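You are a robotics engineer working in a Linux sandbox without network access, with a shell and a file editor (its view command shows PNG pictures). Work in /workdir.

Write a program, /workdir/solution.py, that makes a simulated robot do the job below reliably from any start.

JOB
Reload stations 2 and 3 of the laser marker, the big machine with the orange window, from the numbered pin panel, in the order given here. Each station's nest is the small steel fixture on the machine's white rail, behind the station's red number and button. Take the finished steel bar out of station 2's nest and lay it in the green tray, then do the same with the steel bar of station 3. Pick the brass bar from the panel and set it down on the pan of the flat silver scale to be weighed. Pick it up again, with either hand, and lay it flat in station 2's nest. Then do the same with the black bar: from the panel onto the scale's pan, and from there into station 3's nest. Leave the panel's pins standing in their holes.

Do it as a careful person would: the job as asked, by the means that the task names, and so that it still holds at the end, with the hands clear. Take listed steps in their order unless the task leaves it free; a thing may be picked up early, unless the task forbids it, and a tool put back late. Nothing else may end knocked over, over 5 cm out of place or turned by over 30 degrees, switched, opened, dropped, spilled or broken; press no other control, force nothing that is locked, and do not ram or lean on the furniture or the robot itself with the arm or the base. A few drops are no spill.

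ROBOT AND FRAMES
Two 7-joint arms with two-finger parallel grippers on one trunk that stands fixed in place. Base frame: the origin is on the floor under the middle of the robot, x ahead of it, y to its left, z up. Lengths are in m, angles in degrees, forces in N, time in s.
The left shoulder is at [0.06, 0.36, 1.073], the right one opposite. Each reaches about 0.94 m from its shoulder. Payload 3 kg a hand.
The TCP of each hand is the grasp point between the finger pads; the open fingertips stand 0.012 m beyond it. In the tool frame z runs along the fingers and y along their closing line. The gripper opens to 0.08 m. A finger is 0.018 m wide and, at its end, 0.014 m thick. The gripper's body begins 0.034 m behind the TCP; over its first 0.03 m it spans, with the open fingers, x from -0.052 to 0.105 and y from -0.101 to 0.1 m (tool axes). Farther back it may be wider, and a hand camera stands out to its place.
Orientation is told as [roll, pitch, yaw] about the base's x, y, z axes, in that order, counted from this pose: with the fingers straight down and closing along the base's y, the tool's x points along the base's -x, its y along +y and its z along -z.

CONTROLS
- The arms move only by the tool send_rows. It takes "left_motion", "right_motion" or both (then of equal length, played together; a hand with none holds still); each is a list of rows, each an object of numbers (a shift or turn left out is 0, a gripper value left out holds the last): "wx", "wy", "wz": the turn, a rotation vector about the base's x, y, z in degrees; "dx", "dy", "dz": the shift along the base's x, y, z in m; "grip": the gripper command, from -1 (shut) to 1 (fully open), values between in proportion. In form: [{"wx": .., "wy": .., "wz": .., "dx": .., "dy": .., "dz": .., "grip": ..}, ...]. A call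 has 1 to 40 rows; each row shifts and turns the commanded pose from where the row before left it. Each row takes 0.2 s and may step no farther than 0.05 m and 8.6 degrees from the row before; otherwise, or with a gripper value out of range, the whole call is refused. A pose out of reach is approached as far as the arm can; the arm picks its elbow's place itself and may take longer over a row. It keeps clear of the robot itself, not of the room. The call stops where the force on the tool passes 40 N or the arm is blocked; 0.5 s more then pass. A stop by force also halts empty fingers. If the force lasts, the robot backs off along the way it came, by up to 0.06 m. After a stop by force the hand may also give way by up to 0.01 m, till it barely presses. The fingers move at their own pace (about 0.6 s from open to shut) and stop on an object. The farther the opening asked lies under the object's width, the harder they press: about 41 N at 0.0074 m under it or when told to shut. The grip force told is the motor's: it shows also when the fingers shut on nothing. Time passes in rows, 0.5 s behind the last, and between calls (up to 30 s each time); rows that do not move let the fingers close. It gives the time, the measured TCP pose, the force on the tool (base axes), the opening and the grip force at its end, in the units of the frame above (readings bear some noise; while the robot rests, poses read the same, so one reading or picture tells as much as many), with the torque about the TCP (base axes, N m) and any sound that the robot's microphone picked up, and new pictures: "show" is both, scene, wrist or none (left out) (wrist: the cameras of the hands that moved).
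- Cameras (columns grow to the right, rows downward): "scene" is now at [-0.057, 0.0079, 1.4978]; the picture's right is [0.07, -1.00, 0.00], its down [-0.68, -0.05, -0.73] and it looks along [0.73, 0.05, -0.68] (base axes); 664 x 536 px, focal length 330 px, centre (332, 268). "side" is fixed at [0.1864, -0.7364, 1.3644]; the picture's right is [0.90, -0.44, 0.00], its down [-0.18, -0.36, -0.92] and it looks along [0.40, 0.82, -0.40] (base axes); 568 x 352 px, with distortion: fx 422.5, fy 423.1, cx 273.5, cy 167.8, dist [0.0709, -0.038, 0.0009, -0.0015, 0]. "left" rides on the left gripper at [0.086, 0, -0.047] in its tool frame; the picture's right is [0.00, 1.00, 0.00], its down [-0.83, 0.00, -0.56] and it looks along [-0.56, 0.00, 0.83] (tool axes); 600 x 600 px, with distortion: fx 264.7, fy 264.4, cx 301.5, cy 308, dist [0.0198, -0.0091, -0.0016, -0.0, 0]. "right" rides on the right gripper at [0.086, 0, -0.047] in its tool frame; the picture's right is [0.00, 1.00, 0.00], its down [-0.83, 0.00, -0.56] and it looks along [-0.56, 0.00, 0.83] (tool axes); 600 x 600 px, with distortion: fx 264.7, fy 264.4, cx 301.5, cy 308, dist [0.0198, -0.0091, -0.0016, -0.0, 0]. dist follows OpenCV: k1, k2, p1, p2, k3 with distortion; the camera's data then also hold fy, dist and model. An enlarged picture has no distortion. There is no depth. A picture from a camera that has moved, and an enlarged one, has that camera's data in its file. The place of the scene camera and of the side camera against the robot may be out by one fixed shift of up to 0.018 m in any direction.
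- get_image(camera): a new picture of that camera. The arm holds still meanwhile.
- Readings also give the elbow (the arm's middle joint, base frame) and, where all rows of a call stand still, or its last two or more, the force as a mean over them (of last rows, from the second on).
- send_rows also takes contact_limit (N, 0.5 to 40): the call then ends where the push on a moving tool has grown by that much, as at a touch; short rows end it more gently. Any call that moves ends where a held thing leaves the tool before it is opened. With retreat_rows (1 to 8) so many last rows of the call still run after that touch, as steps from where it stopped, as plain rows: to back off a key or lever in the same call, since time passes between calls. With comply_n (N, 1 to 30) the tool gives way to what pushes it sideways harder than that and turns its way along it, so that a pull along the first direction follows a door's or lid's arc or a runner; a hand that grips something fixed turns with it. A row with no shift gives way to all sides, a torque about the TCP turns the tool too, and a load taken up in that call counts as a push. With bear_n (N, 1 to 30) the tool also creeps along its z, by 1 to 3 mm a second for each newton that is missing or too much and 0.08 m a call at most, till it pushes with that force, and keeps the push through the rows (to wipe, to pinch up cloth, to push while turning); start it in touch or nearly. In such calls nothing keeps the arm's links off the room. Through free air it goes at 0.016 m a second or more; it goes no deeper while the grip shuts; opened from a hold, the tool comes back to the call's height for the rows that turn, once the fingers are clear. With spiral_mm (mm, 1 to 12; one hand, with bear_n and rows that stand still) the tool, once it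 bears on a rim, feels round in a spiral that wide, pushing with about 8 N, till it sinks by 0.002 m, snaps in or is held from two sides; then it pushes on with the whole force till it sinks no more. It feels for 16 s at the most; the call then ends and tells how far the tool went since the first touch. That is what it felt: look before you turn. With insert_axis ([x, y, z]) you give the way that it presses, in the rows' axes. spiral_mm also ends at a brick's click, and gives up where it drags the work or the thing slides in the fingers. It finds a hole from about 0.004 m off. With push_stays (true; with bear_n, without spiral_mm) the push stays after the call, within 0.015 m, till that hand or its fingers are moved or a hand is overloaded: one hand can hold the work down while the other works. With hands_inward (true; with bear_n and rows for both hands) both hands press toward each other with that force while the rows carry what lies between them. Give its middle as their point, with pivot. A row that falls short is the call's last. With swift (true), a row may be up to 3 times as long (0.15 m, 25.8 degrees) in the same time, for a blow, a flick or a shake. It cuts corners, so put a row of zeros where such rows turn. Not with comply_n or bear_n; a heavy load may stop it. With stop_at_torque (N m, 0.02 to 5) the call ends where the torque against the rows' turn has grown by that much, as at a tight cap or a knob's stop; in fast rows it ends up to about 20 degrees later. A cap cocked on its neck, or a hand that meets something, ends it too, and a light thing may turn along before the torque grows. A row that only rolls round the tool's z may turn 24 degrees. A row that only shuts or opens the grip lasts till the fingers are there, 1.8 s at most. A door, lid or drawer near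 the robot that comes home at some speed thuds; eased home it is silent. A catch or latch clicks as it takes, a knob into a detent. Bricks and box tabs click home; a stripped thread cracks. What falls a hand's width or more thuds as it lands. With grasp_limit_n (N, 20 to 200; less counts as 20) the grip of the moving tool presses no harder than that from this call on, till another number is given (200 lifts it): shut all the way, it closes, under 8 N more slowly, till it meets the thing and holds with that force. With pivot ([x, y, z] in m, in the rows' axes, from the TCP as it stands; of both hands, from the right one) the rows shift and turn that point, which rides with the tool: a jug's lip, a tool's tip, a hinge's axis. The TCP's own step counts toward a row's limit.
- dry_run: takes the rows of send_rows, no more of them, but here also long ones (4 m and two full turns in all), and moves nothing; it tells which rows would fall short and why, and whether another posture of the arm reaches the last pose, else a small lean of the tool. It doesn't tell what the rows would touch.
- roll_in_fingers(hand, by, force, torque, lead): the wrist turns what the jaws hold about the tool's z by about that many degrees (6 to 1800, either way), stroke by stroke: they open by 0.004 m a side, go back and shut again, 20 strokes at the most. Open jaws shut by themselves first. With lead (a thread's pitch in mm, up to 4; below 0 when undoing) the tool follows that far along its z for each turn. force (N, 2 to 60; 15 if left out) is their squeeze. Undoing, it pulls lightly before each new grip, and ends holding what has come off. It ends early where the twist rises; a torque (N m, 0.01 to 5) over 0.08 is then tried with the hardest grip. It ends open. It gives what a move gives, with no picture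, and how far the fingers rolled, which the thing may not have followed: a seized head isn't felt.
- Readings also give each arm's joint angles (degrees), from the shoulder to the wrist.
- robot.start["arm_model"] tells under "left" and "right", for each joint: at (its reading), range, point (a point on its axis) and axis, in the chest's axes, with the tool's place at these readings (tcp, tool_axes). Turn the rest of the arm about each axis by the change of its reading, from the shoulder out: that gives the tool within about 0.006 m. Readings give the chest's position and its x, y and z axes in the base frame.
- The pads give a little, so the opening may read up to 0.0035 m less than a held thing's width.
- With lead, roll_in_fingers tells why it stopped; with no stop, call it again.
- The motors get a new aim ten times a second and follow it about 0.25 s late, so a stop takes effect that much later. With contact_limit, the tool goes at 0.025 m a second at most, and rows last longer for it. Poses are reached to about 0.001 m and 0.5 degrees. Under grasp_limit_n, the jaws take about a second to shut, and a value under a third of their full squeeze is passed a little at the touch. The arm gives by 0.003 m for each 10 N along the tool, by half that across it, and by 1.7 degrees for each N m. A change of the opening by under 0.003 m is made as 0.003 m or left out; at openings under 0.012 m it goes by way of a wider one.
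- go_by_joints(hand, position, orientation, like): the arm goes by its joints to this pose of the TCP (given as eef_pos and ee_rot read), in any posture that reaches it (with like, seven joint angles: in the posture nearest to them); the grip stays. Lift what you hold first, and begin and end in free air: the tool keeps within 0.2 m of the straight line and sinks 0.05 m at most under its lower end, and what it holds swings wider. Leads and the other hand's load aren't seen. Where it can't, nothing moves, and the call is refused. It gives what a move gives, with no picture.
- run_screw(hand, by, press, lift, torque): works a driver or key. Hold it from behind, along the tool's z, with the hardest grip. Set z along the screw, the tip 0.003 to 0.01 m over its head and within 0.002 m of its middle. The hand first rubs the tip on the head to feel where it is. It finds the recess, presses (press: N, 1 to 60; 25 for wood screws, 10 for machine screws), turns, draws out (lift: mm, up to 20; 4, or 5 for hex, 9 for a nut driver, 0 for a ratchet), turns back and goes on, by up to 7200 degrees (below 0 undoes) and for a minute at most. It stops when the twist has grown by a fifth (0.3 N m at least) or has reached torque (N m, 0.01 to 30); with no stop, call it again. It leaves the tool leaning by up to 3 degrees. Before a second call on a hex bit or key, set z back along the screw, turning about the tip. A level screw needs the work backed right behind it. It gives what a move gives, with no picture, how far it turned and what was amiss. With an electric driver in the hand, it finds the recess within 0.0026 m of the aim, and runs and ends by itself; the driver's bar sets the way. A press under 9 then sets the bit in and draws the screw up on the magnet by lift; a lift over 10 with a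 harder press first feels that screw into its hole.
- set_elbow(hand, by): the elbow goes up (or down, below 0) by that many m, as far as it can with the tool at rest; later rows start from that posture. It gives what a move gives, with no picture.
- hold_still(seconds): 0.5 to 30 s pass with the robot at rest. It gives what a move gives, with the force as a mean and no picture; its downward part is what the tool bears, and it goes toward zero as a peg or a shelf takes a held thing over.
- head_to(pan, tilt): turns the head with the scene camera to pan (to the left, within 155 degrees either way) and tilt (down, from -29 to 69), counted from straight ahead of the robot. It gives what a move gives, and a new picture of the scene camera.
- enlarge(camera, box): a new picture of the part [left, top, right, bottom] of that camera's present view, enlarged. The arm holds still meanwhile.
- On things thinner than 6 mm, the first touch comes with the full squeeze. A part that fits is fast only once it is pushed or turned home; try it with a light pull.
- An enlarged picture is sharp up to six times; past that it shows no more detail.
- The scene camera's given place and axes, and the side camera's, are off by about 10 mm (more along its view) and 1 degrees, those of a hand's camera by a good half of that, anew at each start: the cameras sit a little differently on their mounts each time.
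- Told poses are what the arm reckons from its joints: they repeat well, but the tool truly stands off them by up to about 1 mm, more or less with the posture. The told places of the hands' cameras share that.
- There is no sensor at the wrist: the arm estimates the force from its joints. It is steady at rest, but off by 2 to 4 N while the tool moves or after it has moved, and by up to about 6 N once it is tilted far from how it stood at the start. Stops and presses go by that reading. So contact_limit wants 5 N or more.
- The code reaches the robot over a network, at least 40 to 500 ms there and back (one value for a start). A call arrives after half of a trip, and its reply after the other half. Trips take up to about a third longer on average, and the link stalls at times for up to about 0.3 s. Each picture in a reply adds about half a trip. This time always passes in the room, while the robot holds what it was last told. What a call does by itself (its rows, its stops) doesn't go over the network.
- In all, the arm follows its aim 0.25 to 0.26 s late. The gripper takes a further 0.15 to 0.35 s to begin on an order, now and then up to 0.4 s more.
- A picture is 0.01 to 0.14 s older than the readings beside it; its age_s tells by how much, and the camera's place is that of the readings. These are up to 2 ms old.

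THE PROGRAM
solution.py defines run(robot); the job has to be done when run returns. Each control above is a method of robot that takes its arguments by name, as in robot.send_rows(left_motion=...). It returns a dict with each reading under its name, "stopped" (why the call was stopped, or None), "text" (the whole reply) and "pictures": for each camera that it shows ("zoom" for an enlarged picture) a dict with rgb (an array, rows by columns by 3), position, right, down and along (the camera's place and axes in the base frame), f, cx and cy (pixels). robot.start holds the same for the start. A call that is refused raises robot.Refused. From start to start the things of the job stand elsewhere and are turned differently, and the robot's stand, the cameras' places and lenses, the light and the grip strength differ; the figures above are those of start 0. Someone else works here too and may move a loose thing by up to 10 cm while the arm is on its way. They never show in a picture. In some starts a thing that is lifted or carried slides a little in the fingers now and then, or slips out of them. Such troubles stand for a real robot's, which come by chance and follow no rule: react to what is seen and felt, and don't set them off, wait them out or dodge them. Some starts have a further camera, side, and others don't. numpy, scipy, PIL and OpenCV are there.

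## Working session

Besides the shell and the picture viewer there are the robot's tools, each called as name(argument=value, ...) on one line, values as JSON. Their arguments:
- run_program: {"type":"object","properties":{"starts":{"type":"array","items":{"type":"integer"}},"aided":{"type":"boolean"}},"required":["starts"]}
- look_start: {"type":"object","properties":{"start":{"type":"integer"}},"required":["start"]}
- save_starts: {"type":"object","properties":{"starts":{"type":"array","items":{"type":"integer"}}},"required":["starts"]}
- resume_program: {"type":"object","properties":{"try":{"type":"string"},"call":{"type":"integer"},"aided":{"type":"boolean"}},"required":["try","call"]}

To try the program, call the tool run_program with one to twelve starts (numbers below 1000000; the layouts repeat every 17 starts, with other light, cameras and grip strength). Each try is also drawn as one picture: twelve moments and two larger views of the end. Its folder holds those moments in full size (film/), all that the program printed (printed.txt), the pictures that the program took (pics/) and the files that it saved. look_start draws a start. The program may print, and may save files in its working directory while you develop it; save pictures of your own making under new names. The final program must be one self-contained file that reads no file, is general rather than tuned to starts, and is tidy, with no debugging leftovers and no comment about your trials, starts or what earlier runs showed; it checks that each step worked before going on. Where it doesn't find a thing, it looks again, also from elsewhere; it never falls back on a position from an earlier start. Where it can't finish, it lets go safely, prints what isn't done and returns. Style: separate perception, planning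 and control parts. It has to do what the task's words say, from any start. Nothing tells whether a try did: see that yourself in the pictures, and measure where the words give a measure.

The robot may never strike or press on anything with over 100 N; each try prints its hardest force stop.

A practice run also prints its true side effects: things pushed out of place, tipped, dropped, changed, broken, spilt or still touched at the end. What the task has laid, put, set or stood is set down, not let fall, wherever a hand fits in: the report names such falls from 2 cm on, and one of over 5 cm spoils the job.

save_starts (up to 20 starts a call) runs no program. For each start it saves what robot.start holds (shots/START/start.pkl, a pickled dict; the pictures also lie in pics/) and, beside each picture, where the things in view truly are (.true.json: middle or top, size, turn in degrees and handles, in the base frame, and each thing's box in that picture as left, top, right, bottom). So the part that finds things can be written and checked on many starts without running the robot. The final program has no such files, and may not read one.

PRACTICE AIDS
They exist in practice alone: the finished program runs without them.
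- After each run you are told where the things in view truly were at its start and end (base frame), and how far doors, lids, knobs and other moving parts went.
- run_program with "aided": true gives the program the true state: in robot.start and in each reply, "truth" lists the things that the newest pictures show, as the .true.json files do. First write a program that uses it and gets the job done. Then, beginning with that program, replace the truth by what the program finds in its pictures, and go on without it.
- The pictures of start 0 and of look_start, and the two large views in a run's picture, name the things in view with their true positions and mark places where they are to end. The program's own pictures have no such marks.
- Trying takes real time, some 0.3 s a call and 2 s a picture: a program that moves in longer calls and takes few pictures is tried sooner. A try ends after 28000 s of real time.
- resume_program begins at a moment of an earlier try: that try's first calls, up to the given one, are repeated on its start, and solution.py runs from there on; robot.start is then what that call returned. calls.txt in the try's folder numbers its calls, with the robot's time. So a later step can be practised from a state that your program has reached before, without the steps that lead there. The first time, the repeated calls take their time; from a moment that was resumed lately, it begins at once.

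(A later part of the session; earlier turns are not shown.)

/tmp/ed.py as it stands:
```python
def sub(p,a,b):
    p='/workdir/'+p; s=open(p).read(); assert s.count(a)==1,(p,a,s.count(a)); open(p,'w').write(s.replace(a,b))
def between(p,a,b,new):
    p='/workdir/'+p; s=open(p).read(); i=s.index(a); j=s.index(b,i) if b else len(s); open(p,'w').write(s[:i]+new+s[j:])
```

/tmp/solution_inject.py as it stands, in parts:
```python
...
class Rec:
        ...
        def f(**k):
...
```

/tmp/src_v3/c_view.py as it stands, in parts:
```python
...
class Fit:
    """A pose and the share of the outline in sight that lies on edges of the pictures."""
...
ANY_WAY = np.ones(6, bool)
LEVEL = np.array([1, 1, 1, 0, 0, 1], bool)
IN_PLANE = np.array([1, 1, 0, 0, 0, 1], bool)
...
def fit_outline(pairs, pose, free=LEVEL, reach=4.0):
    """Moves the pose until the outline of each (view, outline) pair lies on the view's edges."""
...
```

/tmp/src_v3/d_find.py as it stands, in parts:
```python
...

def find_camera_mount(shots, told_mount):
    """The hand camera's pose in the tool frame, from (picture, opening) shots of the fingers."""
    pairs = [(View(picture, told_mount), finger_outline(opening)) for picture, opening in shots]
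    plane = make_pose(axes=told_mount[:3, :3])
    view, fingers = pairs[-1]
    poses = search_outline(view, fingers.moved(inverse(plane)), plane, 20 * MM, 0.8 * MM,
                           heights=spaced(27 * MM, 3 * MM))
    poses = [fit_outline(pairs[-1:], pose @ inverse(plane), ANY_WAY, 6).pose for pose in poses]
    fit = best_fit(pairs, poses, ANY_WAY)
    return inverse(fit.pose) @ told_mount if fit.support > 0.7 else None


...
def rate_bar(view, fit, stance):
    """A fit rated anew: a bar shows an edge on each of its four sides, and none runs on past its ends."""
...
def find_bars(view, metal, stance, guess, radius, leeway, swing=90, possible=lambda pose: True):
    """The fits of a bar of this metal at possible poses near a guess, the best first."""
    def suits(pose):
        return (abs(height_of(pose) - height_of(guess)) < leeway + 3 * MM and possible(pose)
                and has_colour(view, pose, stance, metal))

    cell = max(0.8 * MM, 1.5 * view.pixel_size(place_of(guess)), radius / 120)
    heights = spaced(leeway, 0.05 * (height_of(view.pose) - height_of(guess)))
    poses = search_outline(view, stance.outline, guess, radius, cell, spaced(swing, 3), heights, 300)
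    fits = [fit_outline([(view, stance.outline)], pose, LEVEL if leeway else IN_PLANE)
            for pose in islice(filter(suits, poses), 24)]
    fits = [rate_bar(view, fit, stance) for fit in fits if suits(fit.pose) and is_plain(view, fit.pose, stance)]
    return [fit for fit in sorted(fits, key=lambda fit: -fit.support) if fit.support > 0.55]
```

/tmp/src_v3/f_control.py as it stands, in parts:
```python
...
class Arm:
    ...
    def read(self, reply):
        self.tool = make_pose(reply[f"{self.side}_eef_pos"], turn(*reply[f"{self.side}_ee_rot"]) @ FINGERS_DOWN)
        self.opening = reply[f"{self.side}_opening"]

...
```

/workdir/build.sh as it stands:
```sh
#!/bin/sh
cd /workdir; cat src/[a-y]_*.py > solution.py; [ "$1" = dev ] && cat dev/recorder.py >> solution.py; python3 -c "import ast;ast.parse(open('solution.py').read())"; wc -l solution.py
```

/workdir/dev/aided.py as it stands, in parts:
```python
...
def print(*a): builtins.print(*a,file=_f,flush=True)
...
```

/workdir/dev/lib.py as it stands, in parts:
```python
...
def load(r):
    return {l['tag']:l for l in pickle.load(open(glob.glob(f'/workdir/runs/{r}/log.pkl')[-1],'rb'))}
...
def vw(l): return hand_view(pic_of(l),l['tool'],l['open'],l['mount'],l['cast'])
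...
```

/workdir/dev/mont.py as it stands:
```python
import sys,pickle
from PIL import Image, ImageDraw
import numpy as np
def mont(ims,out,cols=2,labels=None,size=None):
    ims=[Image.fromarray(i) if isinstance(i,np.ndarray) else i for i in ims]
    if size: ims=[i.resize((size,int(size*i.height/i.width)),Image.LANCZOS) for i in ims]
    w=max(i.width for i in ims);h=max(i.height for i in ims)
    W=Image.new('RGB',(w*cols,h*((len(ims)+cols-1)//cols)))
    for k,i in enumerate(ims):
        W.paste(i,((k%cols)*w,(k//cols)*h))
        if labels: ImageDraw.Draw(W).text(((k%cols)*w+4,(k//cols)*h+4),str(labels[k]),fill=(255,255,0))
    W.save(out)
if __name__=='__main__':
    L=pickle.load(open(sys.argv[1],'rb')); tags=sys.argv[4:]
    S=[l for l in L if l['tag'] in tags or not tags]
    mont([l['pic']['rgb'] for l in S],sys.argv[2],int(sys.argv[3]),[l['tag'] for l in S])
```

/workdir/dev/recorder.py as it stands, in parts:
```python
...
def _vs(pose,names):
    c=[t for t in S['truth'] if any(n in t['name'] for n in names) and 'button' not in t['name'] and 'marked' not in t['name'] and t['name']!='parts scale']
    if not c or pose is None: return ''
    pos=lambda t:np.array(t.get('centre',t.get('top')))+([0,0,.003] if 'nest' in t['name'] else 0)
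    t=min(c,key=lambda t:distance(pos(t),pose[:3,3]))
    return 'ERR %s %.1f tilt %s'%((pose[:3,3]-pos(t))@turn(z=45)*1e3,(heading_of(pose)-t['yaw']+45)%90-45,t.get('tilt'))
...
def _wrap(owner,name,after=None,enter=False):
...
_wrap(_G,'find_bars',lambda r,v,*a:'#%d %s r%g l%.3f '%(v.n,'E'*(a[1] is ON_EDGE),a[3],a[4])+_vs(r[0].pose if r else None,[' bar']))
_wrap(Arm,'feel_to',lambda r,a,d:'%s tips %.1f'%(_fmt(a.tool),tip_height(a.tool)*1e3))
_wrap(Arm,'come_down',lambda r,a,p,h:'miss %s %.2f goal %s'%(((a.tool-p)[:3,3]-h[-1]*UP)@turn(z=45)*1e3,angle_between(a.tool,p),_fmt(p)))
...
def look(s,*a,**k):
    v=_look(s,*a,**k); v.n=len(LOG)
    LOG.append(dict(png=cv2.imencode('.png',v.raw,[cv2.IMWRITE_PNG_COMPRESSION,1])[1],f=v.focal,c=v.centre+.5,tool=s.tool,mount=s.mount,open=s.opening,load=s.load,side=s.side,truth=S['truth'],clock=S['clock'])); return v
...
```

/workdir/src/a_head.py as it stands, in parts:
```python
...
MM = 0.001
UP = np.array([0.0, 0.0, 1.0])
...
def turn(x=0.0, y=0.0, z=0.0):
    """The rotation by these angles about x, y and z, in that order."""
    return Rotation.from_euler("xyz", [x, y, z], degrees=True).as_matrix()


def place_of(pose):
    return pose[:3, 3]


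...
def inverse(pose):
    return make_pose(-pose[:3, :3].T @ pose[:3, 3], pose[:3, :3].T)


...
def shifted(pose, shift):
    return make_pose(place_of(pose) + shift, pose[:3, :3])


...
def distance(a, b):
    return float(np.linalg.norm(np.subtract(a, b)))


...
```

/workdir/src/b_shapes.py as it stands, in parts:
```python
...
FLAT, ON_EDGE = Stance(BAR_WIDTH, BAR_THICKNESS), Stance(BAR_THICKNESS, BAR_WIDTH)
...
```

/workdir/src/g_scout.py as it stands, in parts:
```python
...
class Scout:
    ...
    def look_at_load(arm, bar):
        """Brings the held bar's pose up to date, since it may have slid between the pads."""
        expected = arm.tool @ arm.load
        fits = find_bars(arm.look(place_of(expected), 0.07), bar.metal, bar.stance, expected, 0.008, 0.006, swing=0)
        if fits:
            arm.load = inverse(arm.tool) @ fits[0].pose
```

```bash
cd /workdir; export OMP_NUM_THREADS=1 OPENBLAS_NUM_THREADS=1; cat > dev/t33.py <<'E'
import sys
from lib import *
H=pickle.load(open('/workdir/dev/held.pkl','rb')); rng=np.random.default_rng(0)
PITCH=np.array([1,1,1,0,1,1],bool)
def variants(v,metal,guess):
    fits=find_bars(v,metal,FLAT,guess,0.008,0.006,swing=0)
    out=[fits[0] if fits else Fit(guess,0,0)]
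    for free,reach in((ANY_WAY,8),(PITCH,8),(PITCH,14)):
        out.append(max([rate_bar(v,fit_outline([(v,FLAT.outline)],p,free,reach),FLAT) for p in [f.pose for f in fits[:4]]+[guess]],key=lambda f:f.support))
    return out
E=[]
for r in H:
  for n,l,metal,guess in H[r]:
    t=min([t for t in l['truth'] if t['name'].endswith(' bar')],key=lambda t:distance(t['centre'],place_of(guess)))
    if sys.argv[1]=='1': guess=shifted(guess,rng.uniform(-5,5)*MM*U+rng.uniform(0,4)*MM*UP)
    out=variants(vw(l),metal,guess); err=lambda p:(place_of(p)-t['centre'])@M*1e3
    e=[err(f.pose) for f in out]; E.append(e)
    if np.abs(e).max()>1.9: print(r,n,metal,*['| %s s%.2f p%.1f'%(x.round(1),f.support,np.degrees(f.pose[2,0])) for x,f in zip(e,out)])
E=np.array(E); print('mean',E.mean(0).ravel()); print('rms',np.sqrt((E**2).mean(0)).ravel()); print('max',abs(E).max(0).ravel())
E
(python3 dev/t33.py 0 > /tmp/a.txt &  python3 dev/t33.py 1 > /tmp/b.txt; wait); cat /tmp/a.txt; echo; cat /tmp/b.txt
```

```text
014_start21 41 brass | [ 0.3  0.4 -0.7] s0.92 p0.4 | [ 2.   0.3 -1.8] s0.92 p1.3 | [ 2.   0.2 -1.8] s0.93 p1.3 | [ 2.   0.2 -1.8] s0.93 p1.3
020_start16 74 black | [ 1.5  0.3 -2. ] s0.86 p0.1 | [-0.   0.1 -0.6] s0.92 p-1.0 | [-0.   0.1 -0.6] s0.92 p-1.0 | [-0.   0.1 -0.6] s0.92 p-1.0
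021_start36 44 brass | [-4.1 -0.1  0.9] s0.83 p0.3 | [-1.4 -0.2 -0.1] s0.89 p1.1 | [-1.4 -0.1 -0.1] s0.89 p1.1 | [-1.4 -0.1 -0.1] s0.89 p1.1
021_start36 46 brass | [-4.4 -0.5  1. ] s0.70 p-0.5 | [-1.1 -0.6 -0.2] s0.67 p0.4 | [-1.  -0.6 -0.2] s0.68 p0.4 | [-1.  -0.6 -0.2] s0.68 p0.4
021_start36 48 brass | [-4.9 -0.8  1.4] s0.75 p-0.4 | [-1.5 -0.8  0.1] s0.90 p0.5 | [-1.4 -0.8  0.1] s0.90 p0.6 | [-1.4 -0.8  0.1] s0.90 p0.6
021_start36 50 brass | [-4.8  0.2  0.9] s0.74 p-0.1 | [-4.6  0.2  0.8] s0.76 p-0.0 | [-5.3  0.2  1.1] s0.74 p-0.3 | [-2.1  0.2 -0.1] s0.77 p0.7
021_start36 52 brass | [-5.9 -0.2  0.9] s0.75 p-0.4 | [-1.7 -0.2 -0.7] s0.90 p0.8 | [-1.7 -0.2 -0.7] s0.90 p0.8 | [-1.7 -0.2 -0.7] s0.90 p0.8
021_start36 54 brass | [-5.  -0.1  1.2] s0.74 p-0.3 | [-5.6 -0.1  1.4] s0.72 p-0.5 | [-9.3 -0.2  2.3] s0.74 p-0.7 | [-0.9 -0.1 -0.4] s0.75 p0.9
mean [-0.39  0.01 -0.49 -0.41 -0.   -0.38 -0.53 -0.   -0.34 -0.32 -0.   -0.41]
rms [1.69 0.43 0.87 1.3  0.44 0.77 1.69 0.43 0.79 0.91 0.43 0.71]
max [5.88 1.02 1.99 5.6  0.92 1.78 9.25 0.94 2.29 2.14 0.94 1.77]

020_start16 74 black | [ 1.5  0.3 -2. ] s0.86 p0.1 | [-0.   0.1 -0.6] s0.92 p-1.0 | [-0.   0.1 -0.6] s0.92 p-1.0 | [-0.   0.1 -0.6] s0.92 p-1.0
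021_start36 44 brass | [-4.1 -0.1  0.9] s0.83 p0.3 | [-1.9 -0.2  0.1] s0.88 p0.9 | [-1.9 -0.2  0.1] s0.88 p0.9 | [-1.9 -0.2  0.1] s0.88 p0.9
021_start36 46 brass | [-4.4 -0.5  1. ] s0.70 p-0.5 | [-1.1 -0.6 -0.2] s0.67 p0.4 | [-1.  -0.6 -0.2] s0.68 p0.4 | [-1.  -0.6 -0.2] s0.68 p0.4
021_start36 48 brass | [-4.9 -0.8  1.4] s0.75 p-0.4 | [-1.5 -0.8  0.1] s0.90 p0.5 | [-1.4 -0.8  0.1] s0.89 p0.6 | [-1.4 -0.8  0.1] s0.89 p0.6
021_start36 50 brass | [-5.9  0.4  1.1] s0.76 p-0.1 | [-6.3  0.4  1.3] s0.72 p-0.3 | [-5.4  0.2  1.1] s0.74 p-0.3 | [-2.1  0.2 -0.1] s0.77 p0.7
021_start36 52 brass | [-5.9 -0.2  0.9] s0.75 p-0.4 | [-1.7 -0.2 -0.7] s0.90 p0.8 | [-1.7 -0.2 -0.7] s0.90 p0.8 | [-1.7 -0.2 -0.7] s0.90 p0.8
021_start36 54 brass | [-6.3  0.1  1.4] s0.75 p-0.3 | [-0.9 -0.1 -0.4] s0.76 p0.9 | [-0.9 -0.1 -0.4] s0.75 p0.9 | [-0.9 -0.1 -0.4] s0.75 p0.9
mean [-0.45  0.   -0.48 -0.42 -0.01 -0.36 -0.45 -0.   -0.35 -0.38 -0.01 -0.38]
rms [1.83 0.42 0.88 1.21 0.43 0.71 1.11 0.43 0.69 0.87 0.43 0.67]
max [6.29 1.02 1.98 6.33 0.97 1.62 5.37 1.   1.59 2.14 1.   1.59]
```

```bash
cd /workdir; python3 - <<'E'
exec(open('/tmp/ed.py').read())
sub('src/c_view.py','LEVEL = np.array','UNROLLED = np.array([1, 1, 1, 0, 1, 1], bool)\nLEVEL = np.array')
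s=open('src/d_find.py').read().rstrip('\n')+'''


def find_held_bar(view, metal, guess):
    """The pose of a flat bar that may have slid and dipped a little between the pads, or else the guess."""
    rough = [fit.pose for fit in find_bars(view, metal, FLAT, guess, 0.008, 0.006, swing=0)]
    fits = [fit_outline([(view, FLAT.outline)], pose, UNROLLED, 14) for pose in rough[:4] + [guess]]
    best = max((rate_bar(view, fit, FLAT) for fit in fits), key=lambda fit: fit.support)
    return best.pose if best.support > BAR_SUPPORT else guess


'''
open('src/d_find.py','w').write(s)
sub('src/d_find.py','if fit.support > 0.55]','if fit.support > BAR_SUPPORT]')
sub('src/d_find.py','''def find_camera_mount(''','''BAR_SUPPORT = 0.55  # the least rating of a fit that is taken for a bar


def find_camera_mount(''')
between('src/g_scout.py','''        fits = find_bars(arm.look(place_of(expected)''',None,'''        arm.load = inverse(arm.tool) @ find_held_bar(arm.look(place_of(expected), 0.07), bar.metal, expected)


''')
sub('dev/recorder.py',"_wrap(Arm,'feel_to'","_wrap(_G,'find_held_bar',lambda r,v,m,g:'#%d p%.1f shift %s '%(v.n,np.degrees(r[2,0]),(r-g)[:3,3]@turn(z=45)*1e3)+_vs(r,[' bar']))\n_wrap(Arm,'feel_to'")
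E
tail -8 src/g_scout.py; ./build.sh dev
```

```text
    @staticmethod
    def look_at_load(arm, bar):
        """Brings the held bar's pose up to date, since it may have slid between the pads."""
        expected = arm.tool @ arm.load
        arm.load = inverse(arm.tool) @ find_held_bar(arm.look(place_of(expected), 0.07), bar.metal, expected)


1463 solution.py
```

run_program(starts=[39,40,41,42,43,44,45,46,47,48,49,50], aided=true)

```text
start 39: the program ran to its end; ended at 273 s after 230 calls; force stops 0; side effects: none; picture: runs/022_start39/film.png
truly, at the start (base frame, m): steel bar middle [0.787, -0.16, 0.921], turned 135.0 degrees; done tray top [0.386, 0.004, 0.879], turned 135.0 degrees; steel bar middle [0.61, -0.337, 0.921], turned 135.0 degrees; brass bar middle [0.652, 0.388, 0.965], turned 135.0 degrees; parts scale pan top [0.565, 0.073, 0.894], turned -135.0 degrees; station two nest top [0.787, -0.16, 0.918], turned 135.0 degrees; black aluminium bar middle [0.601, 0.439, 0.965], turned 135.0 degrees; station three nest top [0.61, -0.337, 0.918], turned 135.0 degrees; locating pin middle [0.59, 0.413, 0.963], turned 135.0 degrees; locating pin middle [0.575, 0.428, 0.963], turned 135.0 degrees; locating pin middle [0.626, 0.378, 0.963], turned 135.0 degrees; locating pin middle [0.641, 0.362, 0.963], turned 135.0 degrees; locating pin middle [0.627, 0.45, 0.963], turned 135.0 degrees; locating pin middle [0.612, 0.465, 0.963], turned 135.0 degrees; locating pin middle [0.662, 0.414, 0.963], turned 135.0 degrees; locating pin middle [0.678, 0.399, 0.963], turned 135.0 degrees
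truly, at the end (base frame, m): steel bar middle [0.362, 0.027, 0.882], turned 136.0 degrees; done tray top [0.386, 0.004, 0.879], turned 135.0 degrees; steel bar middle [0.411, -0.021, 0.882], turned 135.0 degrees; brass bar middle [0.788, -0.16, 0.921], turned 135.0 degrees; parts scale pan top [0.565, 0.073, 0.894], turned -135.0 degrees; station two nest top [0.787, -0.16, 0.918], turned 135.0 degrees; black aluminium bar middle [0.611, -0.337, 0.921], turned 135.0 degrees; station three nest top [0.61, -0.337, 0.918], turned 135.0 degrees; locating pin middle [0.575, 0.428, 0.963], turned 135.0 degrees; locating pin middle [0.59, 0.413, 0.963], turned 135.0 degrees; station three button flap middle [0.542, -0.282, 0.893], turned to -0.0 degrees (shut 0.0, open 115.0); station three start button middle [0.547, -0.287, 0.891], slid to -0.0 (shut 0.0, open 0.004); locating pin middle [0.612, 0.465, 0.963], turned 135.0 degrees; station three upper jaw middle [0.661, -0.388, 0.931], slid to -0.0 (shut 0.0, open 0.004); locating pin middle [0.627, 0.45, 0.963], turned 135.0 degrees; locating pin middle [0.626, 0.378, 0.963], turned 135.0 degrees
truly, parts that move: station three upper jaw slides from 0 (shut) to 4 (open) mm: -0 at the start, -0 to -0 on the way, -0 at the end; station three button flap turns from 0 (shut) to 115 (open) degrees: -0 at the start, -0 to -0 on the way, -0 at the end; station three start button slides from 0 (shut) to 4 (open) mm: -0 at the start, -0 to -0 on the way, -0 at the end; station two upper jaw slides from 0 (shut) to 4 (open) mm: -0 at the start, -0 to -0 on the way, -0 at the end; station two lower jaw slides from 0 (shut) to 4 (open) mm: -0 at the start, -0 to -0 on the way, -0 at the end; station two start button slides from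 0 (shut) to 4 (open) mm: -0 at the start, -0 to -0 on the way, -0 at the end; station two button flap turns from 0 (shut) to 115 (open) degrees: -0 at the start, -0 to -0 on the way, -0 at the end; station two swivel head turns from 0 (shut) to 180 (open) degrees: 0 at the start, 0 to 0 on the way, 0 at the end

start 40: the program ran to its end; ended at 285 s after 226 calls; force stops 0; side effects: none; picture: runs/022_start40/film.png
truly, at the start (base frame, m): steel bar middle [0.823, -0.196, 0.921], turned 135.0 degrees; done tray top [0.324, 0.086, 0.879], turned 135.0 degrees; steel bar middle [0.646, -0.372, 0.921], turned 135.0 degrees; brass bar middle [0.687, 0.353, 0.965], turned 135.0 degrees; parts scale pan top [0.503, 0.155, 0.894], turned -135.0 degrees; station two nest top [0.823, -0.196, 0.918], turned 135.0 degrees; black aluminium bar middle [0.636, 0.404, 0.965], turned 135.0 degrees; station three nest top [0.646, -0.372, 0.918], turned 135.0 degrees; locating pin middle [0.61, 0.393, 0.963], turned 135.0 degrees; locating pin middle [0.625, 0.378, 0.963], turned 135.0 degrees; parts scale tare button middle [0.39, 0.19, 0.894], slid to -0.0 (shut 0.0, open 0.002); parts scale middle [0.49, 0.168, 0.885], turned -135.0 degrees; locating pin middle [0.661, 0.342, 0.963], turned 135.0 degrees; locating pin middle [0.676, 0.327, 0.963], turned 135.0 degrees; locating pin middle [0.647, 0.43, 0.963], turned 135.0 degrees; locating pin middle [0.662, 0.415, 0.963], turned 135.0 degrees
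truly, at the end (base frame, m): steel bar middle [0.301, 0.111, 0.882], turned 137.0 degrees; done tray top [0.324, 0.086, 0.879], turned 135.0 degrees; steel bar middle [0.346, 0.067, 0.882], turned 134.0 degrees; brass bar middle [0.824, -0.195, 0.921], turned 135.0 degrees; parts scale pan top [0.503, 0.155, 0.894], turned -135.0 degrees; station two nest top [0.823, -0.196, 0.918], turned 135.0 degrees; black aluminium bar middle [0.647, -0.372, 0.921], turned 135.0 degrees; station three nest top [0.646, -0.372, 0.918], turned 135.0 degrees; station three button flap middle [0.577, -0.317, 0.893], turned to -0.0 degrees (shut 0.0, open 115.0); station three start button middle [0.583, -0.322, 0.891], slid to -0.0 (shut 0.0, open 0.004); locating pin middle [0.61, 0.393, 0.963], turned 135.0 degrees; locating pin middle [0.625, 0.378, 0.963], turned 135.0 degrees; locating pin middle [0.647, 0.43, 0.963], turned 135.0 degrees; locating pin middle [0.662, 0.415, 0.963], turned 135.0 degrees; station three upper jaw middle [0.697, -0.423, 0.931], slid to -0.0 (shut 0.0, open 0.004); locating pin middle [0.661, 0.342, 0.963], turned 135.0 degrees
truly, parts that move: parts scale tare button slides from 0 (shut) to 2 (open) mm: -0 at the start, -0 to -0 on the way, -0 at the end; station three upper jaw slides from 0 (shut) to 4 (open) mm: -0 at the start, -0 to -0 on the way, -0 at the end; station three button flap turns from 0 (shut) to 115 (open) degrees: -0 at the start, -0 to -0 on the way, -0 at the end; station three start button slides from 0 (shut) to 4 (open) mm: -0 at the start, -0 to -0 on the way, -0 at the end; station three lower jaw slides from 0 (shut) to 4 (open) mm: -0 at the start, -0 to -0 on the way, -0 at the end; station two upper jaw slides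 from 0 (shut) to 4 (open) mm: -0 at the start, -0 to -0 on the way, -0 at the end; station two lower jaw slides from 0 (shut) to 4 (open) mm: -0 at the start, -0 to -0 on the way, -0 at the end; station two start button slides from 0 (shut) to 4 (open) mm: -0 at the start, -0 to -0 on the way, -0 at the end

start 41: the program ran to its end; ended at 266 s after 223 calls; force stops 0; side effects: none; picture: runs/022_start41/film.png
truly, at the start (base frame, m): steel bar middle [0.823, -0.196, 0.921], turned 135.0 degrees; done tray top [0.338, 0.072, 0.88], turned 135.0 degrees; steel bar middle [0.646, -0.372, 0.921], turned 135.0 degrees; brass bar middle [0.687, 0.353, 0.965], turned 135.0 degrees; parts scale pan top [0.517, 0.141, 0.894], turned -135.0 degrees; station two nest top [0.823, -0.196, 0.918], turned 135.0 degrees; black aluminium bar middle [0.636, 0.404, 0.965], turned 135.0 degrees; station three nest top [0.646, -0.372, 0.918], turned 135.0 degrees; locating pin middle [0.676, 0.327, 0.963], turned 135.0 degrees; locating pin middle [0.661, 0.342, 0.963], turned 135.0 degrees; locating pin middle [0.711, 0.292, 0.963], turned 135.0 degrees; locating pin middle [0.625, 0.378, 0.963], turned 135.0 degrees; locating pin middle [0.727, 0.277, 0.963], turned 135.0 degrees; locating pin middle [0.61, 0.393, 0.963], turned 135.0 degrees; locating pin middle [0.713, 0.364, 0.963], turned 135.0 degrees; locating pin middle [0.698, 0.379, 0.963], turned 135.0 degrees
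truly, at the end (base frame, m): steel bar middle [0.314, 0.097, 0.883], turned 133.0 degrees; done tray top [0.338, 0.072, 0.88], turned 135.0 degrees; steel bar middle [0.364, 0.047, 0.883], turned 135.0 degrees; brass bar middle [0.822, -0.195, 0.921], turned 135.0 degrees; parts scale pan top [0.517, 0.141, 0.894], turned -135.0 degrees; station two nest top [0.823, -0.196, 0.918], turned 135.0 degrees; black aluminium bar middle [0.646, -0.373, 0.921], turned 135.0 degrees; station three nest top [0.646, -0.372, 0.918], turned 135.0 degrees; station three button flap middle [0.577, -0.317, 0.893], turned to -0.0 degrees (shut 0.0, open 115.0); station three start button middle [0.583, -0.322, 0.891], slid to -0.0 (shut 0.0, open 0.004); locating pin middle [0.61, 0.393, 0.963], turned 135.0 degrees; locating pin middle [0.625, 0.378, 0.963], turned 135.0 degrees; locating pin middle [0.647, 0.43, 0.963], turned 135.0 degrees; locating pin middle [0.662, 0.415, 0.963], turned 135.0 degrees; station three upper jaw middle [0.697, -0.423, 0.931], slid to -0.0 (shut 0.0, open 0.004); locating pin middle [0.661, 0.342, 0.963], turned 135.0 degrees
truly, parts that move: station three upper jaw slides from 0 (shut) to 4 (open) mm: -0 at the start, -0 to -0 on the way, -0 at the end; station three button flap turns from 0 (shut) to 115 (open) degrees: -0 at the start, -0 to -0 on the way, -0 at the end; station three start button slides from 0 (shut) to 4 (open) mm: -0 at the start, -0 to -0 on the way, -0 at the end; station two upper jaw slides from 0 (shut) to 4 (open) mm: -0 at the start, -0 to -0 on the way, -0 at the end; station two lower jaw slides from 0 (shut) to 4 (open) mm: -0 at the start, -0 to -0 on the way, -0 at the end; station two start button slides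 from 0 (shut) to 4 (open) mm: -0 at the start, -0 to -0 on the way, -0 at the end; station two button flap turns from 0 (shut) to 115 (open) degrees: -0 at the start, -0 to -0 on the way, -0 at the end; station two swivel head turns from 0 (shut) to 180 (open) degrees: 0 at the start, 0 to 0 on the way, 0 at the end

start 42: the program ran to its end; ended at 268 s after 222 calls; force stops 0; side effects: none; picture: runs/022_start42/film.png
truly, at the start (base frame, m): steel bar middle [0.858, -0.16, 0.921], turned 135.0 degrees; done tray top [0.455, 0.003, 0.879], turned 135.0 degrees; steel bar middle [0.681, -0.337, 0.921], turned 135.0 degrees; brass bar middle [0.722, 0.388, 0.965], turned 135.0 degrees; parts scale pan top [0.635, 0.073, 0.894], turned -134.0 degrees; station two nest top [0.858, -0.16, 0.918], turned 135.0 degrees; black aluminium bar middle [0.672, 0.439, 0.965], turned 135.0 degrees; station three nest top [0.681, -0.337, 0.918], turned 135.0 degrees; station three button flap middle [0.613, -0.282, 0.893], turned to -0.0 degrees (shut 0.0, open 115.0); station three start button middle [0.618, -0.287, 0.891], slid to -0.0 (shut 0.0, open 0.004); station three upper jaw middle [0.732, -0.388, 0.931], slid to -0.0 (shut 0.0, open 0.004); parts scale tare button middle [0.522, 0.106, 0.896], slid to -0.0 (shut 0.0, open 0.002); station three lower jaw middle [0.732, -0.388, 0.911], slid to -0.0 (shut 0.0, open 0.004); locating pin middle [0.646, 0.428, 0.963], turned 135.0 degrees; locating pin middle [0.661, 0.413, 0.963], turned 135.0 degrees; station two button flap middle [0.79, -0.105, 0.893], turned to -0.0 degrees (shut 0.0, open 115.0)
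truly, at the end (base frame, m): steel bar middle [0.432, 0.028, 0.882], turned 135.0 degrees; done tray top [0.455, 0.003, 0.879], turned 135.0 degrees; steel bar middle [0.483, -0.025, 0.882], turned 136.0 degrees; brass bar middle [0.858, -0.16, 0.921], turned 136.0 degrees; parts scale pan top [0.635, 0.073, 0.894], turned -134.0 degrees; station two nest top [0.858, -0.16, 0.918], turned 135.0 degrees; black aluminium bar middle [0.681, -0.336, 0.921], turned 135.0 degrees; station three nest top [0.681, -0.337, 0.918], turned 135.0 degrees; station three button flap middle [0.613, -0.282, 0.893], turned to -0.0 degrees (shut 0.0, open 115.0); station three start button middle [0.618, -0.287, 0.891], slid to -0.0 (shut 0.0, open 0.004); locating pin middle [0.646, 0.428, 0.963], turned 135.0 degrees; locating pin middle [0.661, 0.413, 0.963], turned 135.0 degrees; station four button flap middle [0.436, -0.459, 0.893], turned to -0.0 degrees (shut 0.0, open 115.0); station four start button middle [0.441, -0.464, 0.891], slid to -0.0 (shut 0.0, open 0.004); locating pin middle [0.683, 0.465, 0.963], turned 135.0 degrees; station three upper jaw middle [0.732, -0.388, 0.931], slid to -0.0 (shut 0.0, open 0.004)
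truly, parts that move: station three button flap turns from 0 (shut) to 115 (open) degrees: -0 at the start, -0 to -0 on the way, -0 at the end; station three start button slides from 0 (shut) to 4 (open) mm: -0 at the start, -0 to -0 on the way, -0 at the end; station three upper jaw slides from 0 (shut) to 4 (open) mm: -0 at the start, -0 to -0 on the way, -0 at the end; parts scale tare button slides from 0 (shut) to 2 (open) mm: -0 at the start, -0 to -0 on the way, -0 at the end; station three lower jaw slides from 0 (shut) to 4 (open) mm: -0 at the start, -0 to -0 on the way, -0 at the end; station two button flap turns from 0 (shut) to 115 (open) degrees: -0 at the start, -0 to -0 on the way, -0 at the end; station four button flap turns from 0 (shut) to 115 (open) degrees: -0 at the start, -0 to -0 on the way, -0 at the end; station four start button slides from 0 (shut) to 4 (open) mm: -0 at the start, -0 to -0 on the way, -0 at the end

start 43: the program ran to its end; ended at 339 s after 217 calls; force stops 0; side effects: none; picture: runs/022_start43/film.png
truly, at the start (base frame, m): steel bar middle [0.858, -0.231, 0.921], turned 135.0 degrees; done tray top [0.371, 0.038, 0.879], turned 135.0 degrees; steel bar middle [0.681, -0.408, 0.921], turned 135.0 degrees; brass bar middle [0.722, 0.318, 0.965], turned 135.0 degrees; parts scale pan top [0.551, 0.107, 0.894], turned -135.0 degrees; station two nest top [0.858, -0.231, 0.918], turned 135.0 degrees; black aluminium bar middle [0.672, 0.368, 0.965], turned 135.0 degrees; station three nest top [0.681, -0.408, 0.918], turned 135.0 degrees; locating pin middle [0.646, 0.357, 0.963], turned 135.0 degrees; locating pin middle [0.661, 0.342, 0.963], turned 135.0 degrees; locating pin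 middle [0.696, 0.307, 0.963], turned 135.0 degrees; locating pin middle [0.711, 0.292, 0.963], turned 135.0 degrees; locating pin middle [0.683, 0.394, 0.963], turned 135.0 degrees; locating pin middle [0.698, 0.379, 0.963], turned 135.0 degrees; parts scale tare button middle [0.438, 0.142, 0.894], slid to -0.0 (shut 0.0, open 0.002); locating pin middle [0.747, 0.256, 0.963], turned 135.0 degrees
truly, at the end (base frame, m): steel bar middle [0.346, 0.066, 0.882], turned 134.0 degrees; done tray top [0.371, 0.038, 0.879], turned 135.0 degrees; steel bar middle [0.397, 0.013, 0.882], turned 134.0 degrees; brass bar middle [0.858, -0.231, 0.921], turned 135.0 degrees; parts scale pan top [0.551, 0.107, 0.894], turned -135.0 degrees; station two nest top [0.858, -0.231, 0.918], turned 135.0 degrees; black aluminium bar middle [0.682, -0.407, 0.921], turned 135.0 degrees; station three nest top [0.681, -0.408, 0.918], turned 135.0 degrees; station three button flap middle [0.613, -0.353, 0.893], turned to -0.0 degrees (shut 0.0, open 115.0); station three start button middle [0.618, -0.358, 0.891], slid to -0.0 (shut 0.0, open 0.004); locating pin middle [0.646, 0.357, 0.963], turned 135.0 degrees; locating pin middle [0.661, 0.342, 0.963], turned 135.0 degrees; locating pin middle [0.683, 0.394, 0.963], turned 135.0 degrees; locating pin middle [0.698, 0.379, 0.963], turned 135.0 degrees; station three upper jaw middle [0.732, -0.459, 0.931], slid to -0.0 (shut 0.0, open 0.004); station four button flap middle [0.436, -0.529, 0.893], turned to -0.0 degrees (shut 0.0, open 115.0)
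truly, parts that move: parts scale tare button slides from 0 (shut) to 2 (open) mm: -0 at the start, -0 to -0 on the way, -0 at the end; station three button flap turns from 0 (shut) to 115 (open) degrees: -0 at the start, -0 to -0 on the way, -0 at the end; station three start button slides from 0 (shut) to 4 (open) mm: -0 at the start, -0 to -0 on the way, -0 at the end; station three upper jaw slides from 0 (shut) to 4 (open) mm: -0 at the start, -0 to -0 on the way, -0 at the end; station four button flap turns from 0 (shut) to 115 (open) degrees: -0 at the start, -0 to -0 on the way, -0 at the end; station two upper jaw slides from 0 (shut) to 4 (open) mm: -0 at the start, -0 to -0 on the way, -0 at the end; station two lower jaw slides from 0 (shut) to 4 (open) mm: -0 at the start, -0 to -0 on the way, -0 at the end; station two start button slides from 0 (shut) to 4 (open) mm: -0 at the start, -0 to -0 on the way, -0 at the end

start 44: the program ran to its end; ended at 307 s after 234 calls; force stops 0; side effects: none; picture: runs/022_start44/film.png
truly, at the start (base frame, m): steel bar middle [0.823, -0.196, 0.921], turned 135.0 degrees; done tray top [0.332, 0.078, 0.879], turned 135.0 degrees; steel bar middle [0.646, -0.372, 0.921], turned 135.0 degrees; brass bar middle [0.687, 0.353, 0.965], turned 135.0 degrees; parts scale pan top [0.51, 0.147, 0.894], turned -135.0 degrees; station two nest top [0.823, -0.196, 0.918], turned 135.0 degrees; black aluminium bar middle [0.636, 0.404, 0.965], turned 135.0 degrees; station three nest top [0.646, -0.372, 0.918], turned 135.0 degrees; parts scale middle [0.498, 0.16, 0.885], turned -135.0 degrees; locating pin middle [0.625, 0.378, 0.963], turned 135.0 degrees; locating pin middle [0.661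, 0.342, 0.963], turned 135.0 degrees; parts scale tare button middle [0.398, 0.182, 0.894], slid to -0.0 (shut 0.0, open 0.002); locating pin middle [0.61, 0.393, 0.963], turned 135.0 degrees; locating pin middle [0.676, 0.327, 0.963], turned 135.0 degrees; locating pin middle [0.711, 0.292, 0.963], turned 135.0 degrees; locating pin middle [0.727, 0.277, 0.963], turned 135.0 degrees
truly, at the end (base frame, m): steel bar middle [0.308, 0.105, 0.882], turned 135.0 degrees; done tray top [0.332, 0.079, 0.879], turned 135.0 degrees; steel bar middle [0.357, 0.055, 0.882], turned 136.0 degrees; brass bar middle [0.824, -0.196, 0.921], turned 135.0 degrees; parts scale pan top [0.51, 0.147, 0.894], turned -135.0 degrees; station two nest top [0.823, -0.196, 0.918], turned 135.0 degrees; black aluminium bar middle [0.646, -0.372, 0.921], turned 135.0 degrees; station three nest top [0.646, -0.372, 0.918], turned 135.0 degrees; station three button flap middle [0.577, -0.317, 0.893], turned to -0.0 degrees (shut 0.0, open 115.0); station three start button middle [0.583, -0.322, 0.891], slid to -0.0 (shut 0.0, open 0.004); locating pin middle [0.61, 0.393, 0.963], turned 135.0 degrees; locating pin middle [0.625, 0.378, 0.963], turned 135.0 degrees; locating pin middle [0.647, 0.43, 0.963], turned 135.0 degrees; locating pin middle [0.662, 0.415, 0.963], turned 135.0 degrees; station three upper jaw middle [0.697, -0.423, 0.931], slid to -0.0 (shut 0.0, open 0.004); locating pin middle [0.661, 0.342, 0.963], turned 135.0 degrees
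truly, parts that move: parts scale tare button slides from 0 (shut) to 2 (open) mm: -0 at the start, -0 to -0 on the way, -0 at the end; station three upper jaw slides from 0 (shut) to 4 (open) mm: -0 at the start, -0 to -0 on the way, -0 at the end; station three button flap turns from 0 (shut) to 115 (open) degrees: -0 at the start, -0 to -0 on the way, -0 at the end; station three start button slides from 0 (shut) to 4 (open) mm: -0 at the start, -0 to -0 on the way, -0 at the end; station two upper jaw slides from 0 (shut) to 4 (open) mm: -0 at the start, -0 to -0 on the way, -0 at the end; station two lower jaw slides from 0 (shut) to 4 (open) mm: -0 at the start, -0 to -0 on the way, -0 at the end; station two start button slides from 0 (shut) to 4 (open) mm: -0 at the start, -0 to -0 on the way, -0 at the end; station two button flap turns from 0 (shut) to 115 (open) degrees: -0 at the start, -0 to -0 on the way, -0 at the end

start 45: the program ran to its end; ended at 213 s after 160 calls; force stops 0; side effects: brass on the floor; brass was dropped, not set down; brass bar was let fall 7 cm into its place; picture: runs/022_start45/film.png
truly, at the start (base frame, m): steel bar middle [0.823, -0.196, 0.921], turned 135.0 degrees; done tray top [0.419, -0.033, 0.879], turned 135.0 degrees; steel bar middle [0.646, -0.372, 0.921], turned 135.0 degrees; brass bar middle [0.687, 0.353, 0.965], turned 135.0 degrees; parts scale pan top [0.6, 0.038, 0.894], turned -134.0 degrees; station two nest top [0.823, -0.196, 0.918], turned 135.0 degrees; black aluminium bar middle [0.636, 0.404, 0.965], turned 135.0 degrees; station three nest top [0.646, -0.372, 0.918], turned 135.0 degrees; locating pin middle [0.625, 0.378, 0.963], turned 135.0 degrees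; locating pin middle [0.61, 0.393, 0.963], turned 135.0 degrees; locating pin middle [0.661, 0.342, 0.963], turned 135.0 degrees; locating pin middle [0.676, 0.327, 0.963], turned 135.0 degrees; locating pin middle [0.662, 0.415, 0.963], turned 135.0 degrees; locating pin middle [0.647, 0.43, 0.963], turned 135.0 degrees; locating pin middle [0.711, 0.292, 0.963], turned 135.0 degrees; locating pin middle [0.698, 0.379, 0.963], turned 135.0 degrees
truly, at the end (base frame, m): steel bar middle [0.395, -0.009, 0.882], turned 139.0 degrees; done tray top [0.419, -0.033, 0.879], turned 135.0 degrees; steel bar middle [0.446, -0.056, 0.882], turned 135.0 degrees; brass bar middle [0.766, -0.109, 0.003], turned 32.0 degrees; parts scale pan top [0.6, 0.038, 0.894], turned -134.0 degrees; station two nest top [0.823, -0.196, 0.918], turned 135.0 degrees; black aluminium bar middle [0.636, 0.404, 0.965], turned 135.0 degrees; station three nest top [0.646, -0.372, 0.918], turned 135.0 degrees; station three button flap middle [0.577, -0.317, 0.893], turned to -0.0 degrees (shut 0.0, open 115.0); station three start button middle [0.583, -0.322, 0.891], slid to -0.0 (shut 0.0, open 0.004); locating pin middle [0.61, 0.393, 0.963], turned 135.0 degrees; locating pin middle [0.625, 0.378, 0.963], turned 135.0 degrees; locating pin middle [0.647, 0.43, 0.963], turned 135.0 degrees; locating pin middle [0.662, 0.415, 0.963], turned 135.0 degrees; station three upper jaw middle [0.697, -0.423, 0.931], slid to -0.0 (shut 0.0, open 0.004); station three lower jaw middle [0.697, -0.423, 0.911], slid to -0.0 (shut 0.0, open 0.004)
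truly, parts that move: station three upper jaw slides from 0 (shut) to 4 (open) mm: -0 at the start, -0 to -0 on the way, -0 at the end; station three button flap turns from 0 (shut) to 115 (open) degrees: -0 at the start, -0 to -0 on the way, -0 at the end; station three start button slides from 0 (shut) to 4 (open) mm: -0 at the start, -0 to -0 on the way, -0 at the end; station two upper jaw slides from 0 (shut) to 4 (open) mm: -0 at the start, -0 to -0 on the way, -0 at the end; station two lower jaw slides from 0 (shut) to 4 (open) mm: -0 at the start, -0 to -0 on the way, -0 at the end; station two start button slides from 0 (shut) to 4 (open) mm: -0 at the start, -0 to -0 on the way, -0 at the end; station two button flap turns from 0 (shut) to 115 (open) degrees: -0 at the start, -0 to -0 on the way, -0 at the end; station two swivel head turns from 0 (shut) to 180 (open) degrees: 0 at the start, 0 to 0 on the way, 0 at the end
Stopped: the brass bar is not in sight. Not done: lay the brass bar in station 2; weigh the black bar; lay the black bar in station 3.

start 46: the program ran to its end; ended at 269 s after 222 calls; force stops 0; side effects: none; picture: runs/022_start46/film.png
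truly, at the start (base frame, m): steel bar middle [0.858, -0.16, 0.921], turned 135.0 degrees; done tray top [0.375, 0.105, 0.88], turned 135.0 degrees; steel bar middle [0.681, -0.337, 0.921], turned 135.0 degrees; brass bar middle [0.722, 0.388, 0.965], turned 135.0 degrees; parts scale pan top [0.554, 0.174, 0.894], turned -135.0 degrees; station two nest top [0.858, -0.16, 0.918], turned 135.0 degrees; black aluminium bar middle [0.672, 0.439, 0.965], turned 135.0 degrees; station three nest top [0.681, -0.337, 0.918], turned 135.0 degrees; locating pin middle [0.646, 0.428, 0.963], turned 135.0 degrees; locating pin middle [0.661, 0.413, 0.963], turned 135.0 degrees; locating pin middle [0.696, 0.378, 0.963], turned 135.0 degrees; locating pin middle [0.683, 0.465, 0.963], turned 135.0 degrees; locating pin middle [0.711, 0.362, 0.963], turned 135.0 degrees; locating pin middle [0.698, 0.45, 0.963], turned 135.0 degrees; locating pin middle [0.733, 0.414, 0.963], turned 135.0 degrees; locating pin middle [0.748, 0.399, 0.963], turned 135.0 degrees
truly, at the end (base frame, m): steel bar middle [0.353, 0.13, 0.883], turned 135.0 degrees; done tray top [0.376, 0.106, 0.88], turned 135.0 degrees; steel bar middle [0.4, 0.081, 0.883], turned 135.0 degrees; brass bar middle [0.857, -0.161, 0.921], turned 135.0 degrees; parts scale pan top [0.554, 0.174, 0.894], turned -135.0 degrees; station two nest top [0.858, -0.16, 0.918], turned 135.0 degrees; black aluminium bar middle [0.682, -0.337, 0.921], turned 135.0 degrees; station three nest top [0.681, -0.337, 0.918], turned 135.0 degrees; station three button flap middle [0.613, -0.282, 0.893], turned to -0.0 degrees (shut 0.0, open 115.0); station three start button middle [0.618, -0.287, 0.891], slid to -0.0 (shut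 0.0, open 0.004); locating pin middle [0.646, 0.428, 0.963], turned 135.0 degrees; locating pin middle [0.661, 0.413, 0.963], turned 135.0 degrees; station four button flap middle [0.436, -0.459, 0.893], turned to -0.0 degrees (shut 0.0, open 115.0); station four start button middle [0.441, -0.464, 0.891], slid to -0.0 (shut 0.0, open 0.004); locating pin middle [0.683, 0.465, 0.963], turned 135.0 degrees; station three upper jaw middle [0.732, -0.388, 0.931], slid to -0.0 (shut 0.0, open 0.004)
truly, parts that move: station three button flap turns from 0 (shut) to 115 (open) degrees: -0 at the start, -0 to -0 on the way, -0 at the end; station three start button slides from 0 (shut) to 4 (open) mm: -0 at the start, -0 to -0 on the way, -0 at the end; station three upper jaw slides from 0 (shut) to 4 (open) mm: -0 at the start, -0 to -0 on the way, -0 at the end; station four button flap turns from 0 (shut) to 115 (open) degrees: -0 at the start, -0 to -0 on the way, -0 at the end; station four start button slides from 0 (shut) to 4 (open) mm: -0 at the start, -0 to -0 on the way, -0 at the end; station two upper jaw slides from 0 (shut) to 4 (open) mm: -0 at the start, -0 to -0 on the way, -0 at the end; station two lower jaw slides from 0 (shut) to 4 (open) mm: -0 at the start, -0 to -0 on the way, -0 at the end; station two start button slides from 0 (shut) to 4 (open) mm: -0 at the start, -0 to -0 on the way, -0 at the end

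start 47: the program ran to its end; ended at 268 s after 228 calls; force stops 0; side effects: none; picture: runs/022_start47/film.png
truly, at the start (base frame, m): steel bar middle [0.787, -0.16, 0.921], turned 135.0 degrees; done tray top [0.295, 0.115, 0.879], turned 135.0 degrees; steel bar middle [0.61, -0.337, 0.921], turned 135.0 degrees; brass bar middle [0.652, 0.388, 0.965], turned 135.0 degrees; parts scale pan top [0.474, 0.184, 0.894], turned -135.0 degrees; station two nest top [0.787, -0.16, 0.918], turned 135.0 degrees; black aluminium bar middle [0.601, 0.439, 0.965], turned 135.0 degrees; station three nest top [0.61, -0.337, 0.918], turned 135.0 degrees; locating pin middle [0.59, 0.413, 0.963], turned 135.0 degrees; locating pin middle [0.575, 0.428, 0.963], turned 135.0 degrees; locating pin middle [0.626, 0.378, 0.963], turned 135.0 degrees; locating pin middle [0.641, 0.362, 0.963], turned 135.0 degrees; locating pin middle [0.676, 0.327, 0.963], turned 135.0 degrees; locating pin middle [0.627, 0.45, 0.963], turned 135.0 degrees; locating pin middle [0.691, 0.312, 0.963], turned 135.0 degrees; locating pin middle [0.612, 0.465, 0.963], turned 135.0 degrees
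truly, at the end (base frame, m): steel bar middle [0.27, 0.141, 0.882], turned 135.0 degrees; done tray top [0.295, 0.115, 0.879], turned 135.0 degrees; steel bar middle [0.324, 0.089, 0.882], turned 137.0 degrees; brass bar middle [0.788, -0.16, 0.921], turned 135.0 degrees; parts scale pan top [0.474, 0.184, 0.894], turned -135.0 degrees; station two nest top [0.787, -0.16, 0.918], turned 135.0 degrees; black aluminium bar middle [0.61, -0.336, 0.921], turned 135.0 degrees; station three nest top [0.61, -0.337, 0.918], turned 135.0 degrees; locating pin middle [0.575, 0.428, 0.963], turned 135.0 degrees; locating pin middle [0.59, 0.413, 0.963], turned 135.0 degrees; locating pin middle [0.612, 0.465, 0.963], turned 135.0 degrees; station three button flap middle [0.542, -0.282, 0.893], turned to -0.0 degrees (shut 0.0, open 115.0); station three start button middle [0.547, -0.287, 0.891], slid to -0.0 (shut 0.0, open 0.004); station three upper jaw middle [0.661, -0.388, 0.931], slid to -0.0 (shut 0.0, open 0.004); locating pin middle [0.627, 0.45, 0.963], turned 135.0 degrees; locating pin middle [0.626, 0.378, 0.963], turned 135.0 degrees
truly, parts that move: station three upper jaw slides from 0 (shut) to 4 (open) mm: -0 at the start, -0 to -0 on the way, -0 at the end; station three button flap turns from 0 (shut) to 115 (open) degrees: -0 at the start, -0 to -0 on the way, -0 at the end; station three start button slides from 0 (shut) to 4 (open) mm: -0 at the start, -0 to -0 on the way, -0 at the end; station two upper jaw slides from 0 (shut) to 4 (open) mm: -0 at the start, -0 to -0 on the way, -0 at the end; station two lower jaw slides from 0 (shut) to 4 (open) mm: -0 at the start, -0 to -0 on the way, -0 at the end; station two start button slides from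 0 (shut) to 4 (open) mm: -0 at the start, -0 to -0 on the way, -0 at the end; station two button flap turns from 0 (shut) to 115 (open) degrees: -0 at the start, -0 to -0 on the way, -0 at the end; station two swivel head turns from 0 (shut) to 180 (open) degrees: 0 at the start, 0 to 0 on the way, 0 at the end

start 48: the program ran to its end; ended at 357 s after 225 calls; force stops 0; side effects: none; picture: runs/022_start48/film.png
truly, at the start (base frame, m): steel bar middle [0.858, -0.231, 0.921], turned 135.0 degrees; done tray top [0.351, 0.059, 0.879], turned 135.0 degrees; steel bar middle [0.681, -0.408, 0.921], turned 135.0 degrees; brass bar middle [0.722, 0.318, 0.965], turned 135.0 degrees; parts scale pan top [0.53, 0.127, 0.894], turned -135.0 degrees; station two nest top [0.858, -0.231, 0.918], turned 135.0 degrees; black aluminium bar middle [0.672, 0.368, 0.965], turned 135.0 degrees; station three nest top [0.681, -0.408, 0.918], turned 135.0 degrees; locating pin middle [0.696, 0.307, 0.963], turned 135.0 degrees; locating pin middle [0.661, 0.342, 0.963], turned 135.0 degrees; locating pin middle [0.711, 0.292, 0.963], turned 135.0 degrees; locating pin middle [0.646, 0.357, 0.963], turned 135.0 degrees; locating pin middle [0.747, 0.256, 0.963], turned 135.0 degrees; locating pin middle [0.733, 0.344, 0.963], turned 135.0 degrees; locating pin middle [0.698, 0.379, 0.963], turned 135.0 degrees; locating pin middle [0.748, 0.329, 0.963], turned 135.0 degrees
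truly, at the end (base frame, m): steel bar middle [0.328, 0.084, 0.882], turned 135.0 degrees; done tray top [0.351, 0.059, 0.879], turned 135.0 degrees; steel bar middle [0.381, 0.032, 0.882], turned 137.0 degrees; brass bar middle [0.859, -0.23, 0.921], turned 135.0 degrees; parts scale pan top [0.53, 0.127, 0.894], turned -135.0 degrees; station two nest top [0.858, -0.231, 0.918], turned 135.0 degrees; black aluminium bar middle [0.682, -0.407, 0.921], turned 135.0 degrees; station three nest top [0.681, -0.408, 0.918], turned 135.0 degrees; station three button flap middle [0.613, -0.353, 0.893], turned to -0.0 degrees (shut 0.0, open 115.0); station three start button middle [0.618, -0.358, 0.891], slid to -0.0 (shut 0.0, open 0.004); locating pin middle [0.646, 0.357, 0.963], turned 135.0 degrees; locating pin middle [0.661, 0.342, 0.963], turned 135.0 degrees; locating pin middle [0.683, 0.394, 0.963], turned 135.0 degrees; locating pin middle [0.698, 0.379, 0.963], turned 135.0 degrees; station three upper jaw middle [0.732, -0.459, 0.931], slid to -0.0 (shut 0.0, open 0.004); station four button flap middle [0.436, -0.529, 0.893], turned to -0.0 degrees (shut 0.0, open 115.0)
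truly, parts that move: station three button flap turns from 0 (shut) to 115 (open) degrees: -0 at the start, -0 to -0 on the way, -0 at the end; station three start button slides from 0 (shut) to 4 (open) mm: -0 at the start, -0 to -0 on the way, -0 at the end; station three upper jaw slides from 0 (shut) to 4 (open) mm: -0 at the start, -0 to -0 on the way, -0 at the end; station four button flap turns from 0 (shut) to 115 (open) degrees: -0 at the start, -0 to -0 on the way, -0 at the end; station two upper jaw slides from 0 (shut) to 4 (open) mm: -0 at the start, -0 to -0 on the way, -0 at the end; station two lower jaw slides from 0 (shut) to 4 (open) mm: -0 at the start, -0 to -0 on the way, -0 at the end; station two start button slides from 0 (shut) to 4 (open) mm: -0 at the start, -0 to -0 on the way, -0 at the end; station two button flap turns from 0 (shut) to 115 (open) degrees: -0 at the start, -0 to -0 on the way, -0 at the end

start 49: the program ran to its end; ended at 263 s after 226 calls; force stops 0; side effects: none; picture: runs/022_start49/film.png
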